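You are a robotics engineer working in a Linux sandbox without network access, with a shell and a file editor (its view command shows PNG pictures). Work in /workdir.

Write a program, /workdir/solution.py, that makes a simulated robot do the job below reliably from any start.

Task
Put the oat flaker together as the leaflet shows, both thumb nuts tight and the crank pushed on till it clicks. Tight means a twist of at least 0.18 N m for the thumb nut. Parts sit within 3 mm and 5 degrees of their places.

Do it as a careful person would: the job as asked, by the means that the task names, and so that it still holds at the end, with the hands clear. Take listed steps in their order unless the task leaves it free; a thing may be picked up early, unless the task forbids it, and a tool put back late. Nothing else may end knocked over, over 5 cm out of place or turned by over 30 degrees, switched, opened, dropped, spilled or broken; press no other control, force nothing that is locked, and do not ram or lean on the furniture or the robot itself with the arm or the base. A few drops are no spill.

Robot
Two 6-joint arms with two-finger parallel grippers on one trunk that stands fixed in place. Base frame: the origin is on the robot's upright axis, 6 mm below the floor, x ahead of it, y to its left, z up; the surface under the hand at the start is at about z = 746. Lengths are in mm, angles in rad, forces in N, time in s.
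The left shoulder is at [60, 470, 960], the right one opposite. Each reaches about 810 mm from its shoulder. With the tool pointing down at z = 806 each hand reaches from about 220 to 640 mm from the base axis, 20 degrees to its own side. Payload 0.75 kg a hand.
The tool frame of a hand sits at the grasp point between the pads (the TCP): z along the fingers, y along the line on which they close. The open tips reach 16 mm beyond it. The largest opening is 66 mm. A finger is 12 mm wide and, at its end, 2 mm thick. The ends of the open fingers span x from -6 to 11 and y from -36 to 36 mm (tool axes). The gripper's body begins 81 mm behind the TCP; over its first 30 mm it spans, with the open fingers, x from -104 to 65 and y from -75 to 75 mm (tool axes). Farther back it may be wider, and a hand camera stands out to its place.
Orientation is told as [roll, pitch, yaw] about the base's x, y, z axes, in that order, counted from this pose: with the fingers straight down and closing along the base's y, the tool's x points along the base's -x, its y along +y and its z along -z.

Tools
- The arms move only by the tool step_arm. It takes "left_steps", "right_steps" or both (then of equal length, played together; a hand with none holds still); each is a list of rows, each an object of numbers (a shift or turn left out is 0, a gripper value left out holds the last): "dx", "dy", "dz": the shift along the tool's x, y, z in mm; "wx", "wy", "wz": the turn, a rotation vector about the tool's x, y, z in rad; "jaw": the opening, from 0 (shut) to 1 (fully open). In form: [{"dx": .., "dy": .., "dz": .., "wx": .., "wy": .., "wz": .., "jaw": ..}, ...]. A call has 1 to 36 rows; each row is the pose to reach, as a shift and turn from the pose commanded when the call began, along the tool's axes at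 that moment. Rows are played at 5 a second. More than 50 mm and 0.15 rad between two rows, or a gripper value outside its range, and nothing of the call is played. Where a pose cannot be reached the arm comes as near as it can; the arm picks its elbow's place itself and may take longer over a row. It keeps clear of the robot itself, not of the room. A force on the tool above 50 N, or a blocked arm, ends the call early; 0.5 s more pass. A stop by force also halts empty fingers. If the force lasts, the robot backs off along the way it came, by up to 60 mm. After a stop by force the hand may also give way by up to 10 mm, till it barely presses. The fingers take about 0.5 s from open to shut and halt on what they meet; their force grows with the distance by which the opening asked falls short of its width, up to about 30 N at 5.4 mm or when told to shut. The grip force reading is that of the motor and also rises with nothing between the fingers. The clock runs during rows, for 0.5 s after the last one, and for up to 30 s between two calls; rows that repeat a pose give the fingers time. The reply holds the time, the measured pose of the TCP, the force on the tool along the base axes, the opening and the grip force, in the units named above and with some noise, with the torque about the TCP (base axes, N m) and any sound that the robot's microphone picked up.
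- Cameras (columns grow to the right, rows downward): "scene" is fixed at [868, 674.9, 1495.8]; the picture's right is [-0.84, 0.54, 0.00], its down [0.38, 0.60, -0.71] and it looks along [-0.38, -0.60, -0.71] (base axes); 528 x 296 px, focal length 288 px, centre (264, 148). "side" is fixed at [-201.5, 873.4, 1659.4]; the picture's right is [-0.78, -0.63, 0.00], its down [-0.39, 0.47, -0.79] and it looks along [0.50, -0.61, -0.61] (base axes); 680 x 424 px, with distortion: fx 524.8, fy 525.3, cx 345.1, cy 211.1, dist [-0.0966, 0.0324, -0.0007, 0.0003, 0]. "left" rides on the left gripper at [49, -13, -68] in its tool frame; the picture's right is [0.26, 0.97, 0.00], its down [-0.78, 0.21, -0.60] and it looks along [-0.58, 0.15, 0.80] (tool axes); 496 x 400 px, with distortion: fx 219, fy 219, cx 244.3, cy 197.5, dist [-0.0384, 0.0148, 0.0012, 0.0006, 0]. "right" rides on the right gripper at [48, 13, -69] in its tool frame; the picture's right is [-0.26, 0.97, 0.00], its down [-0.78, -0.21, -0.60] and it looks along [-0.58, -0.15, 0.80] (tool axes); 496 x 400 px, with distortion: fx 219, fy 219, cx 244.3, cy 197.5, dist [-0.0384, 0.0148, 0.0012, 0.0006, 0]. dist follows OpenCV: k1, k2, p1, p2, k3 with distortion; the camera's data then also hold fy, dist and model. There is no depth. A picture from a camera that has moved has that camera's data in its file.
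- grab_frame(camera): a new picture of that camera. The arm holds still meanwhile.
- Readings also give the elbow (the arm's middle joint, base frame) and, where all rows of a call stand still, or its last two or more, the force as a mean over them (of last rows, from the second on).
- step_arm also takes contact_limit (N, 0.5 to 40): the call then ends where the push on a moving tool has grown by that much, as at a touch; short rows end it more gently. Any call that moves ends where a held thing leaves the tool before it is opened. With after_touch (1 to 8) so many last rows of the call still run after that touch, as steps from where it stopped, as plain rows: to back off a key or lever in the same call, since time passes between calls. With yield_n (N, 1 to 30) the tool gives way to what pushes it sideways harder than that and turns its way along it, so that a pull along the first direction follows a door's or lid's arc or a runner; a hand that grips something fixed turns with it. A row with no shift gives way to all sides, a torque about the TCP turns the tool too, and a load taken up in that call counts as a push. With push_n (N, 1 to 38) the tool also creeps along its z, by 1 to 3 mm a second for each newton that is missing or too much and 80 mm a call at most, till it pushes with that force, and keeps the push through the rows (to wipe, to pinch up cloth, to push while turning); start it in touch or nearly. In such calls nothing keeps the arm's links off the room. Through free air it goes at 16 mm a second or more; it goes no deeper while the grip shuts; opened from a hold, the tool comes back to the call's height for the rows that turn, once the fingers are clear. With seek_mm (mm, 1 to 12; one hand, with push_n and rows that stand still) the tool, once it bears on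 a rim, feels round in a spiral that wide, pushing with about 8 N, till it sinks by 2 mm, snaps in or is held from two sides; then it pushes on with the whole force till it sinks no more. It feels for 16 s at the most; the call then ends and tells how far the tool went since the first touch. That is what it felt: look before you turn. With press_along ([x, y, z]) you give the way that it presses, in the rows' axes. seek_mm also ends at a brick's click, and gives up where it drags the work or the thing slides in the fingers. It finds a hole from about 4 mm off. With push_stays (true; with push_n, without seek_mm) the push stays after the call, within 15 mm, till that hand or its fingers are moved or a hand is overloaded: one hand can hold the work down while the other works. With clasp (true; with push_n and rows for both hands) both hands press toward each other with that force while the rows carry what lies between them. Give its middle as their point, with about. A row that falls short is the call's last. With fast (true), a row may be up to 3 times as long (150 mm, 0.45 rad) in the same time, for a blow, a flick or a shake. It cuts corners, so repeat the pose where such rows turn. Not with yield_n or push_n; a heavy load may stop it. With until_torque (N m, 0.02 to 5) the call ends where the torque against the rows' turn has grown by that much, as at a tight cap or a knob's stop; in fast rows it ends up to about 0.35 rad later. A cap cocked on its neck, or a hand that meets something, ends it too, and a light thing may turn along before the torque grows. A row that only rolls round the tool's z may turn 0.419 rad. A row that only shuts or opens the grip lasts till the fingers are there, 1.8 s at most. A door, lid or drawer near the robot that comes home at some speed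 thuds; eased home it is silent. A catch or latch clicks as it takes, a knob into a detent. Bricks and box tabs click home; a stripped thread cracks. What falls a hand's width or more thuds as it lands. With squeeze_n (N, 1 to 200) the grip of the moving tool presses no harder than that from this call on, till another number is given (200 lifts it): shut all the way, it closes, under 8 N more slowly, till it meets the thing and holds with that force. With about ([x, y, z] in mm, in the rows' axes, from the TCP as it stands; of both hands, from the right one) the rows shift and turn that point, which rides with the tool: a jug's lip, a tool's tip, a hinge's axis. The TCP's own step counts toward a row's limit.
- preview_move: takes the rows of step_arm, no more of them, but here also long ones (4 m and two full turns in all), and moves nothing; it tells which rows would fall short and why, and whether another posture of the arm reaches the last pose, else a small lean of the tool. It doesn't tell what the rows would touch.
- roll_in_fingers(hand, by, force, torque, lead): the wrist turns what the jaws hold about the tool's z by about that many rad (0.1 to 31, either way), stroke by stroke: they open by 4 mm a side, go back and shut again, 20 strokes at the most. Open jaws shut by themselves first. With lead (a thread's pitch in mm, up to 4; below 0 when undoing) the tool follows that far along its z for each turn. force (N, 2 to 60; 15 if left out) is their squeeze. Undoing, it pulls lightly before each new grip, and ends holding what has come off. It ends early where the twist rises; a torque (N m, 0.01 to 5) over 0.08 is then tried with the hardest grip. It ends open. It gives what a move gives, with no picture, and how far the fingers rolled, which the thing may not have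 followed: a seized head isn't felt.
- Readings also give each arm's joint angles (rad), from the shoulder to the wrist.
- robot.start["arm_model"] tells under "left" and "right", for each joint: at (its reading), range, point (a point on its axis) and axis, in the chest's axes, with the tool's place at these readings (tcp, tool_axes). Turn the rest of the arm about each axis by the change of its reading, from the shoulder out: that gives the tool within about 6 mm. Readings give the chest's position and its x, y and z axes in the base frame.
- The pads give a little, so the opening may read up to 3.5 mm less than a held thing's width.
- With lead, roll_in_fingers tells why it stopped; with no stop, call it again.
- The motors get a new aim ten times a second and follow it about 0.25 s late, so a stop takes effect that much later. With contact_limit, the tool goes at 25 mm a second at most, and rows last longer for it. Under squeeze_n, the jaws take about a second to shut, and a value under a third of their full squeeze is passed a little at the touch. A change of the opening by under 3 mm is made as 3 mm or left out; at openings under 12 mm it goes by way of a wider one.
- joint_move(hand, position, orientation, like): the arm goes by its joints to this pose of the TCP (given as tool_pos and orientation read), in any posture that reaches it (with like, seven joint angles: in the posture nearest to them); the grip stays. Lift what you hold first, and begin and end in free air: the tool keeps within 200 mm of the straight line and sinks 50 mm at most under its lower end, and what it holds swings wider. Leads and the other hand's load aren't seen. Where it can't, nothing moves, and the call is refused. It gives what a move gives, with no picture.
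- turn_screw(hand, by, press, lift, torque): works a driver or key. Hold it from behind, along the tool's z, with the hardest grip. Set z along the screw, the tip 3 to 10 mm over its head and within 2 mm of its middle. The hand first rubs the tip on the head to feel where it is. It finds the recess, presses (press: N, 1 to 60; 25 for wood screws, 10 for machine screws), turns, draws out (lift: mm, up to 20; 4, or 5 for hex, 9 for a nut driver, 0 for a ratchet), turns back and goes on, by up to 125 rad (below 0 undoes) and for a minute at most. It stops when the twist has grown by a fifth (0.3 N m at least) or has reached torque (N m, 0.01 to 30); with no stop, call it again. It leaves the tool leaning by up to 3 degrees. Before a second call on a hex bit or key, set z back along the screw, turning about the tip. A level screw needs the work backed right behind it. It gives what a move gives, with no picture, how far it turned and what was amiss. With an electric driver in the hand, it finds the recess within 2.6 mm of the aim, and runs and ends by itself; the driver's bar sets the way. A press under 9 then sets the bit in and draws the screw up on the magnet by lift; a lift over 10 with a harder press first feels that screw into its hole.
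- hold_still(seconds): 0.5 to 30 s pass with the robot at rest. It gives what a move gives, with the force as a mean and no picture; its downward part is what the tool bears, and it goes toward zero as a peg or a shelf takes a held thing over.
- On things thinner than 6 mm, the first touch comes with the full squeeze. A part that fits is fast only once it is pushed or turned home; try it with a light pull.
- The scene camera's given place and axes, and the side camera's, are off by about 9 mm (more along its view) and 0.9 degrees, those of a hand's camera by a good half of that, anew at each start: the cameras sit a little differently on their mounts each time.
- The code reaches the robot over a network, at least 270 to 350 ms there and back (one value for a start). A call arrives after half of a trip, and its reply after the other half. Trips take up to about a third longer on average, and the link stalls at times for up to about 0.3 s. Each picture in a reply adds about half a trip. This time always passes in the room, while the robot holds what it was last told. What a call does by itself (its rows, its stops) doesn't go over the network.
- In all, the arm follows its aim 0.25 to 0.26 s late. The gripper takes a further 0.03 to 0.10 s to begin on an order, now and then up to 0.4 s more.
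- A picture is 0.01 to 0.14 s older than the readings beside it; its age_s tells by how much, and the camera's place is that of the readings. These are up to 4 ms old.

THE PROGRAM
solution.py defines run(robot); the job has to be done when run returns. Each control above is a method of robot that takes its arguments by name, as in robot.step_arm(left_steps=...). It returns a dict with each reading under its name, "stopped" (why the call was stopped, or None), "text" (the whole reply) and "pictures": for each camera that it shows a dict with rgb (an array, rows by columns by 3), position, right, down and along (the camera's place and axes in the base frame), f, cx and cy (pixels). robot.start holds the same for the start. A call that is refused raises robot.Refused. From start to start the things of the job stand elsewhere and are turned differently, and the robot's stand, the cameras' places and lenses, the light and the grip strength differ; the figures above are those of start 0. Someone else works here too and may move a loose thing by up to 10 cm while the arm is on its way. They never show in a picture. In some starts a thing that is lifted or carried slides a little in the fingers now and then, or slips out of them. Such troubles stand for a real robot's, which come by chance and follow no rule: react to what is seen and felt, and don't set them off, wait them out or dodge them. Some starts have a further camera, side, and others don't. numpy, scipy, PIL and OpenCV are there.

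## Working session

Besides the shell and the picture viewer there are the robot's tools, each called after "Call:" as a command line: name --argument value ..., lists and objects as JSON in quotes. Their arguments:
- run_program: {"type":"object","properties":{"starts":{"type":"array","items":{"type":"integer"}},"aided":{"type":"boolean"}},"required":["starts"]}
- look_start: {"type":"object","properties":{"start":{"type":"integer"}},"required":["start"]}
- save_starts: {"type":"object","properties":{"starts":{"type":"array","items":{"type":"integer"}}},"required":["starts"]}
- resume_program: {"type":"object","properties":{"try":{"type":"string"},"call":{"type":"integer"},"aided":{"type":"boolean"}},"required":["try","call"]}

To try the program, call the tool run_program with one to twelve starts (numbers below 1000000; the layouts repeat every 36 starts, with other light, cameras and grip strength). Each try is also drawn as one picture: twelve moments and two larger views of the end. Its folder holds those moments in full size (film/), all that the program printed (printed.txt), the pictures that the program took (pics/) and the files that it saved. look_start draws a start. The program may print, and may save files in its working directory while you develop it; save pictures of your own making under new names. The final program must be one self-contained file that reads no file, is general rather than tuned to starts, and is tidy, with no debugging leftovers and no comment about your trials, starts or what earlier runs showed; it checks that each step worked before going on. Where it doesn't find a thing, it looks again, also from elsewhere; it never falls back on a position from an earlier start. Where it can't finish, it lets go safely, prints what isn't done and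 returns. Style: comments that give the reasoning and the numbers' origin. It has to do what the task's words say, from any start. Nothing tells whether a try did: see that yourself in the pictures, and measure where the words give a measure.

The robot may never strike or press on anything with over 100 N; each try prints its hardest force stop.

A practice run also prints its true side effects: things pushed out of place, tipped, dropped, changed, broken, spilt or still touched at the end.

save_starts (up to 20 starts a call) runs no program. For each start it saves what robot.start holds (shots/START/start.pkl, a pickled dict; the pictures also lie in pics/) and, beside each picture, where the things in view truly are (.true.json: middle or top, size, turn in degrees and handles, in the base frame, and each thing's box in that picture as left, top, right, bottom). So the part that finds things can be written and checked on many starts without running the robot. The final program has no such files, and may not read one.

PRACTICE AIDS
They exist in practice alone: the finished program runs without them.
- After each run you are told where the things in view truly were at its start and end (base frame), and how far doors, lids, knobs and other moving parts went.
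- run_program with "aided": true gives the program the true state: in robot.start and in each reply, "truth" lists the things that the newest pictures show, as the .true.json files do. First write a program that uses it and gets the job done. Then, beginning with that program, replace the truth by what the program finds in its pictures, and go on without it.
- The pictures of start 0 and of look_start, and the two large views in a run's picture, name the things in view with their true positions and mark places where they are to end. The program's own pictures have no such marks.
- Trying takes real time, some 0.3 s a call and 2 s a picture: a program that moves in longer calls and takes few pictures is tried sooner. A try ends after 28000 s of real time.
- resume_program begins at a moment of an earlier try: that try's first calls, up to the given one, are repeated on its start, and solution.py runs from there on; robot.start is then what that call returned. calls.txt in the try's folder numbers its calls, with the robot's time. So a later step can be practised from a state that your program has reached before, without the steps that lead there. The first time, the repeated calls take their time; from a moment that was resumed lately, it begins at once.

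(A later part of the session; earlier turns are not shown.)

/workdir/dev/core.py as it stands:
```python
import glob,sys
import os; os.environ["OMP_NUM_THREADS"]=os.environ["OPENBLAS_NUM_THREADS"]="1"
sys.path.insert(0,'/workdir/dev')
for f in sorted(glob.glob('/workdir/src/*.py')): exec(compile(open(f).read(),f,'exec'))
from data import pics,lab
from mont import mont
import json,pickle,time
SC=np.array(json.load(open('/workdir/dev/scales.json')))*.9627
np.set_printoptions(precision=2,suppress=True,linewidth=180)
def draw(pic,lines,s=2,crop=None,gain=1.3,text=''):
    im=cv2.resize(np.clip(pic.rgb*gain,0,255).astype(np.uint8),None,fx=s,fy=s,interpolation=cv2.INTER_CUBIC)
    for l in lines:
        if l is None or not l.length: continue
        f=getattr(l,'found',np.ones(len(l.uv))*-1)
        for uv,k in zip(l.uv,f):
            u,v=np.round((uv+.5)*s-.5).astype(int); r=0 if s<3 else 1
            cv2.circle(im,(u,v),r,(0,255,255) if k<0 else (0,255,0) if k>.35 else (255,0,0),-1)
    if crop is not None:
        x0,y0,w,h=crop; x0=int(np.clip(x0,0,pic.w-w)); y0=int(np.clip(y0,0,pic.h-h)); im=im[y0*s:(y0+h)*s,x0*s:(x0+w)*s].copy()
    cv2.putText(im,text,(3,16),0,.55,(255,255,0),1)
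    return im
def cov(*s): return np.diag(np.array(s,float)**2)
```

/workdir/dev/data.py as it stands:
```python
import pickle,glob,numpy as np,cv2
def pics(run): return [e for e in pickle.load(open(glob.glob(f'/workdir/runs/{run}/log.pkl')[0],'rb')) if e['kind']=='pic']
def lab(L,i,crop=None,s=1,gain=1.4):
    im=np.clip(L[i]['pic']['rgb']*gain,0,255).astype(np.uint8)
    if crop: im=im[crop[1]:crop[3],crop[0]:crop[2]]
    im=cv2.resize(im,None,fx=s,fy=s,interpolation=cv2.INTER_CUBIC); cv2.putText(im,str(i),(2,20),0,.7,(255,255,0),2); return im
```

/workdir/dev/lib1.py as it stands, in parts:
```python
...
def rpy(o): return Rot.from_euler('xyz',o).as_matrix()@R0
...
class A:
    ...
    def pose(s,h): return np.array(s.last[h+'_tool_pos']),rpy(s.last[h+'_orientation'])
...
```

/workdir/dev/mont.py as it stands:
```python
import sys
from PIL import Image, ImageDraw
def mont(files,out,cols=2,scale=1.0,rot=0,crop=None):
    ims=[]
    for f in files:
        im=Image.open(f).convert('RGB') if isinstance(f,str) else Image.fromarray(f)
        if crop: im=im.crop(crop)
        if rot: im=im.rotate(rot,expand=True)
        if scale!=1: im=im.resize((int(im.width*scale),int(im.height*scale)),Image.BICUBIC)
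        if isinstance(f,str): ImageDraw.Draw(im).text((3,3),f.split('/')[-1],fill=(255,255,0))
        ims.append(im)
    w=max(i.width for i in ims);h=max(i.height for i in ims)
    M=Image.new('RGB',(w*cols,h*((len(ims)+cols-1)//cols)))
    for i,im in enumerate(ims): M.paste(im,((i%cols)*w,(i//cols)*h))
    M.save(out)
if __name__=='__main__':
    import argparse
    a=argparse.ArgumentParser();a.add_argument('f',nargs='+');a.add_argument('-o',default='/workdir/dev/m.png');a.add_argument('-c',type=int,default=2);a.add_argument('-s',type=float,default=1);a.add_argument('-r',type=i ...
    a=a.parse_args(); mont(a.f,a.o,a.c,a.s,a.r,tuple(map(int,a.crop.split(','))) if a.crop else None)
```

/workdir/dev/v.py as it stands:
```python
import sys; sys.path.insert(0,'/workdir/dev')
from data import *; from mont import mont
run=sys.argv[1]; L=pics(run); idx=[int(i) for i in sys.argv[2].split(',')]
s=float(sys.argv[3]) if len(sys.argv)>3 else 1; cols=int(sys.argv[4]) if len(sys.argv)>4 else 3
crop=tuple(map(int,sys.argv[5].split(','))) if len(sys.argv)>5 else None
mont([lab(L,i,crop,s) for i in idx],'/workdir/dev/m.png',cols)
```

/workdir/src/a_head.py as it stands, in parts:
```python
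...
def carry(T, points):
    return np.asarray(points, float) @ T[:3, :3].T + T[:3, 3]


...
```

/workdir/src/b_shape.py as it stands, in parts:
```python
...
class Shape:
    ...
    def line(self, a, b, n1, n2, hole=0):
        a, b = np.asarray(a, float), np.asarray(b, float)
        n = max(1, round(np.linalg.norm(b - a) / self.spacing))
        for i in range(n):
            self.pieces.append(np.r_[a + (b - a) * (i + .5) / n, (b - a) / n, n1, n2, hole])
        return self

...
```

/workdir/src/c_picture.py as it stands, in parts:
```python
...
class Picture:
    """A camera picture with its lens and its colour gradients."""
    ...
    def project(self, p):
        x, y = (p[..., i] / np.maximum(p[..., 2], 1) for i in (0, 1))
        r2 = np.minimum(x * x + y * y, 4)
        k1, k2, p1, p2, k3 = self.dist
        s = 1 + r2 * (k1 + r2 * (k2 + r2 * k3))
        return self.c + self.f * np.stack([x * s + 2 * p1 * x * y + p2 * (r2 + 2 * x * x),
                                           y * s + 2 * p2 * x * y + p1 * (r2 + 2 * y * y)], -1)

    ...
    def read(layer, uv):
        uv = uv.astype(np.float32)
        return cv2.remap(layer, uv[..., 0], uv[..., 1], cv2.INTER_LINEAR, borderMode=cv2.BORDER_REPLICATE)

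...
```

View /workdir/dev/m.png

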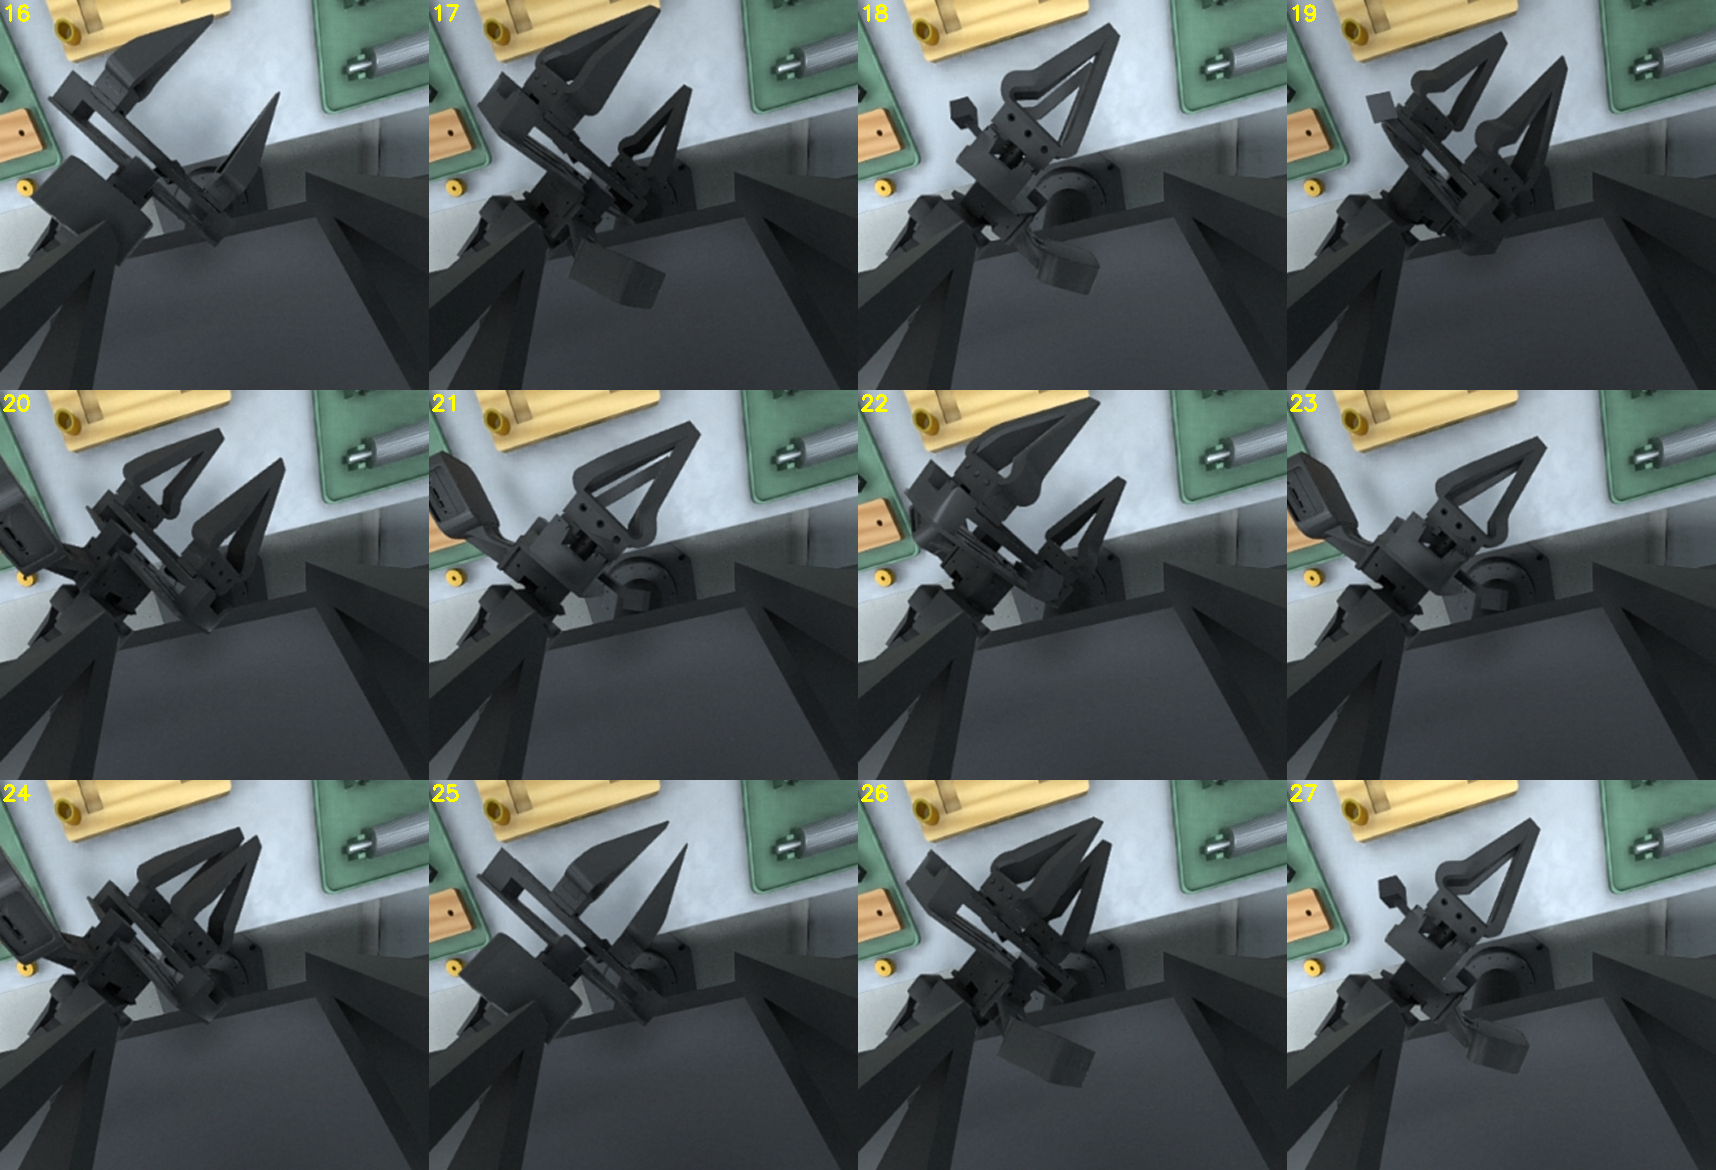

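```bash
cd /workdir; cat > dev/t4.py <<'E'
from core import *
import lib1
L=pics('009_start18'); ims=[]
for i,u,off in ((25,Y,0),(16,Y,0),(23,X,-9),(27,X,9)):
    e=L[i]; p=Picture(e['pic']); r=e['other']; T=pose(r['left_tool_pos'],lib1.rpy(r['left_orientation']))
    C=inv(T)@p.told; print(i,C[:3,3])
    s=3; a,z=np.meshgrid(np.arange(-140,140,1/s),np.arange(40,-230,-1/s))
    P=a[...,None]*u+z[...,None]*Z+off*(Y if u is X else X)*0
    if u is X: P=P+Y*np.sign(C[1,3])*12
    uv=p.project(carry(inv(C),P)); im=np.clip(Picture.read(p.rgb,uv)*2.2,0,255).astype(np.uint8)
    for k in range(-120,140,20): cv2.line(im,((k+140)*s,0),((k+140)*s,900),(255,255,0) if k==0 else (90,90,0),1); cv2.putText(im,str(k),((k+140)*s+2,12),0,.4,(255,0,0))
    for k in range(-220,40,20): cv2.line(im,(0,(40-k)*s),(900,(40-k)*s),(255,255,0) if k==0 else (90,90,0),1); cv2.putText(im,str(k),(2,(40-k)*s-2),0,.4,(255,0,0))
    ims.append(im)
mont(ims,'dev/m.png',2)
E
python dev/t4.py
```

```text
25 [-235.41    9.31  -73.49]
16 [-236.54   10.2   -73.04]
23 [  -7.48 -235.61  -74.51]
27 [  8.64 235.4  -73.28]
```

View /workdir/dev/m.png

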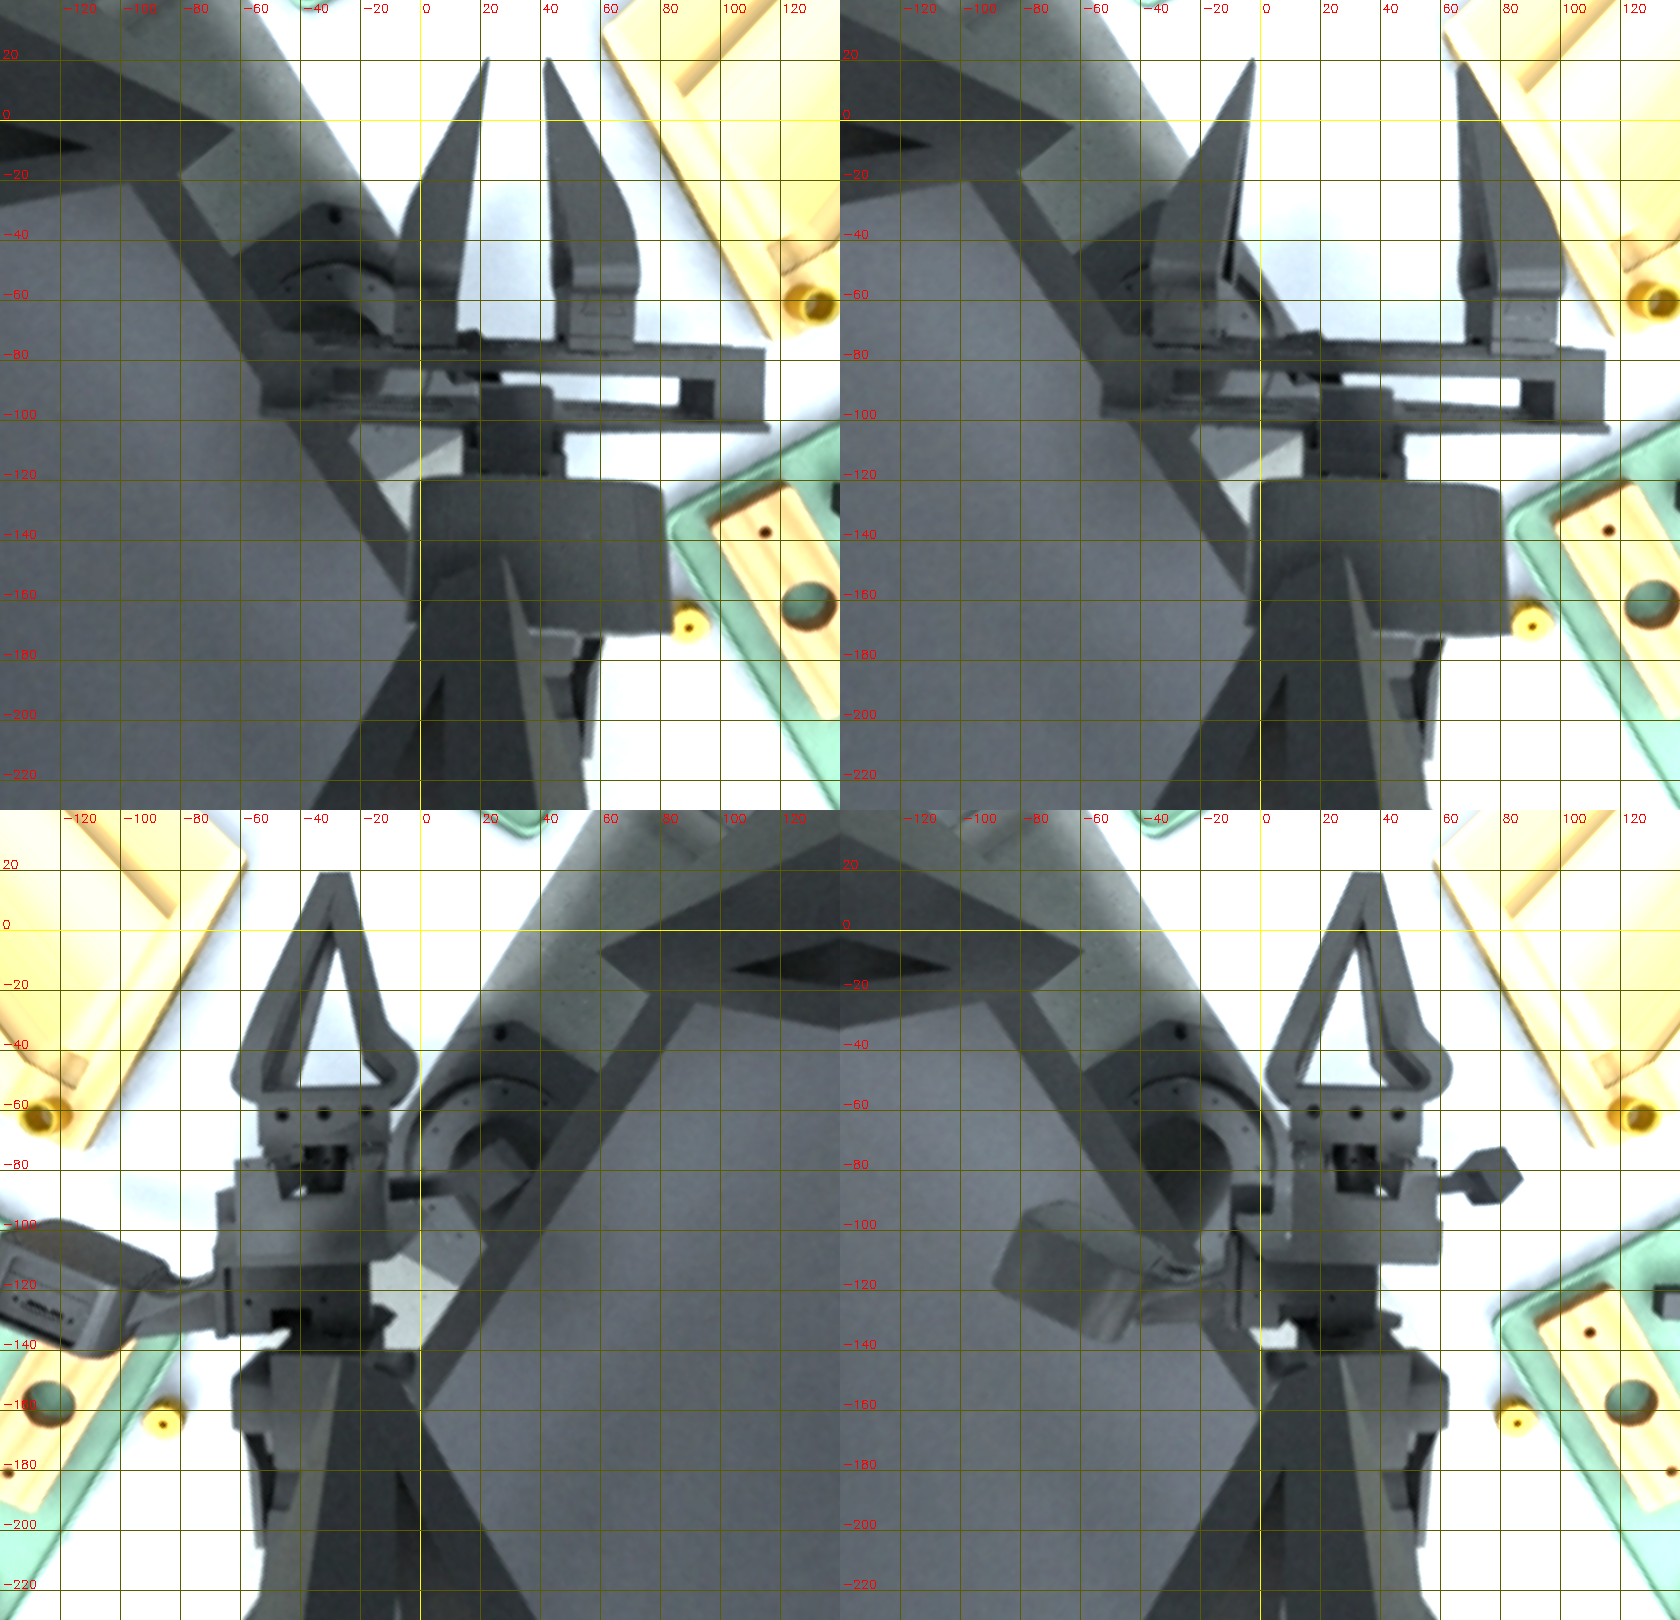

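```bash
cd /workdir
python dev/v.py 009_start18 29,30,32,33,35,38,39,41,44,50,51,54,55,56,57,59 1.6 4 115,50,380,260
```

```text
(no output)
```

View /workdir/dev/m.png

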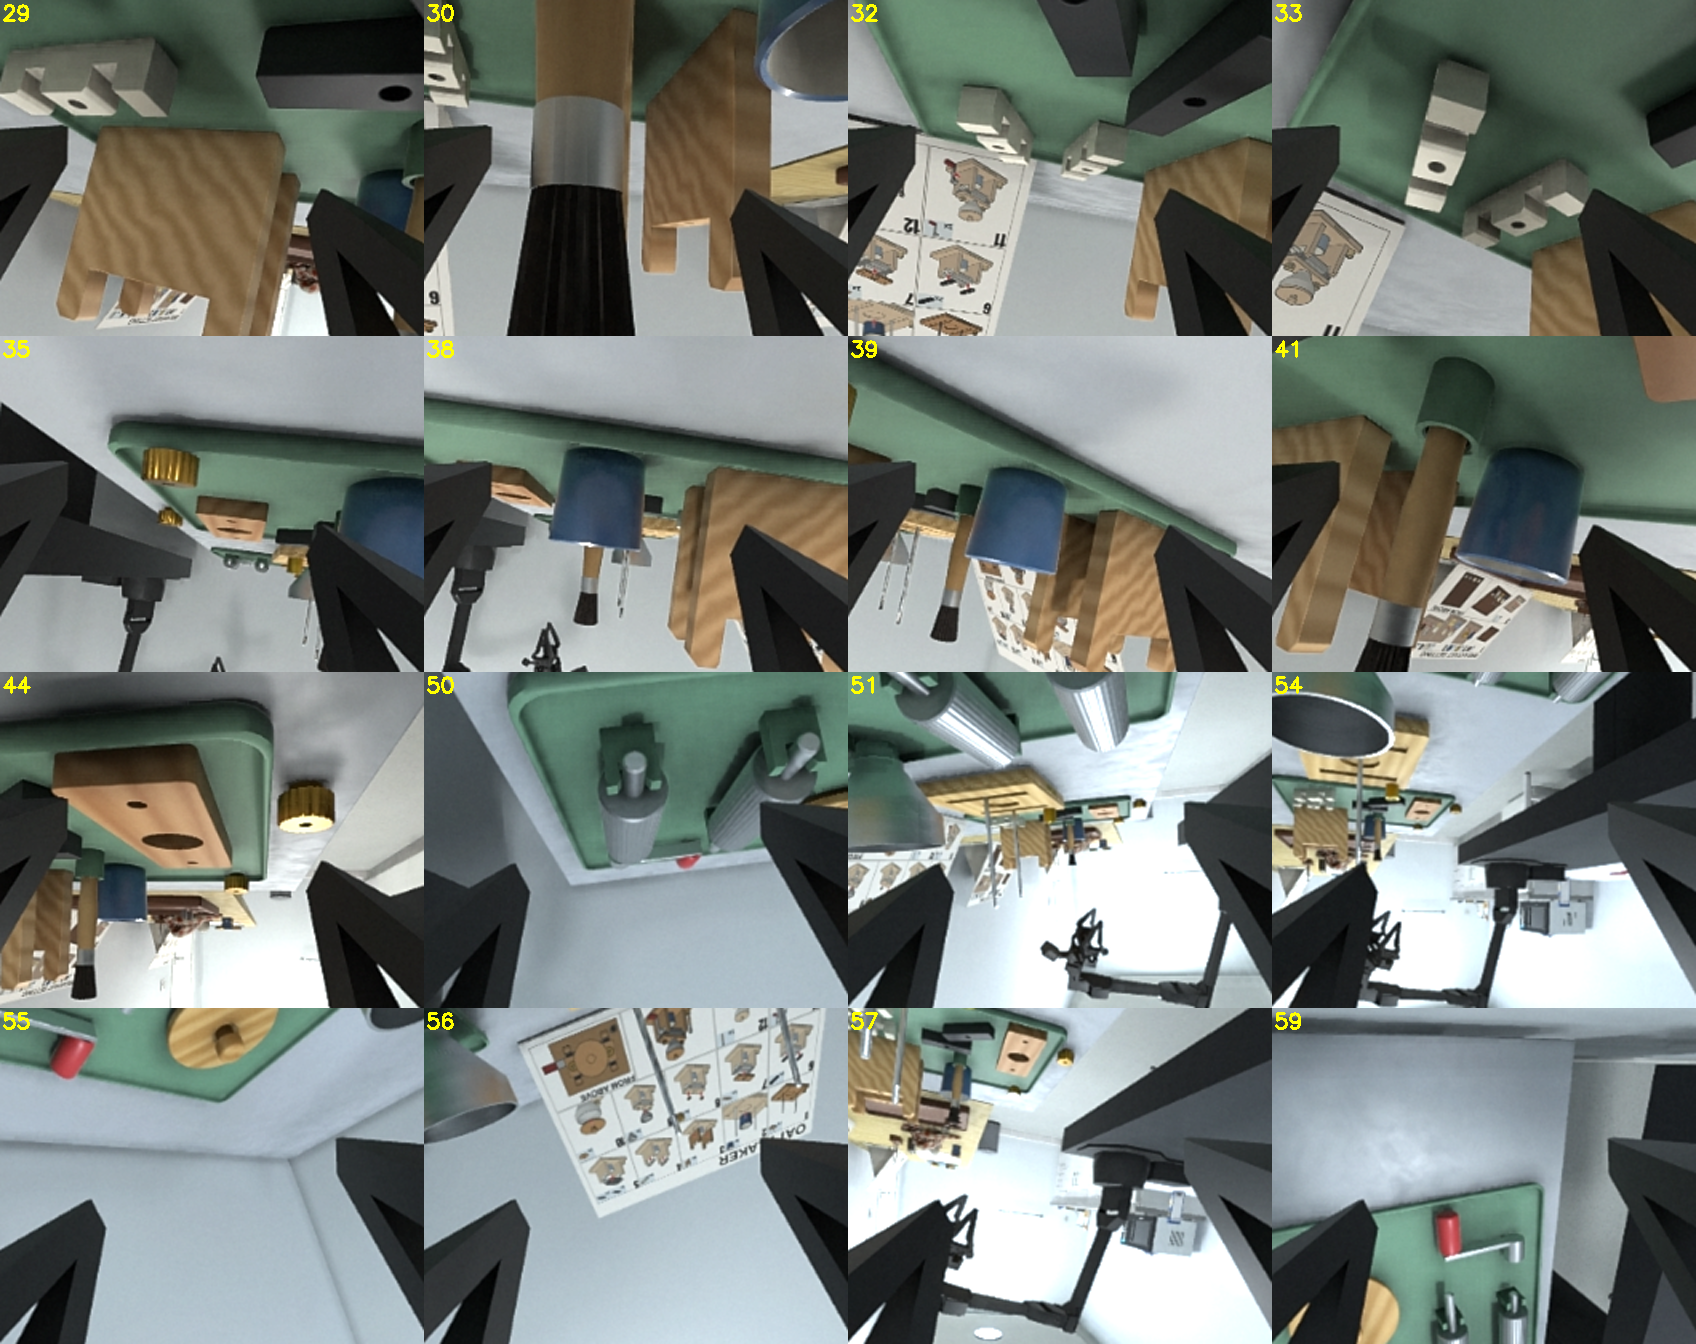

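```bash
cd /workdir; python - <<'E'
import sys; sys.path.insert(0,'dev')
from data import *; from mont import mont
L=pics('009_start18')
mont([lab(L,i,None,1.1,2.2) for i in (0,2,4,8,12,14)],'dev/m.png',3)
E
```

```text
(no output)
```

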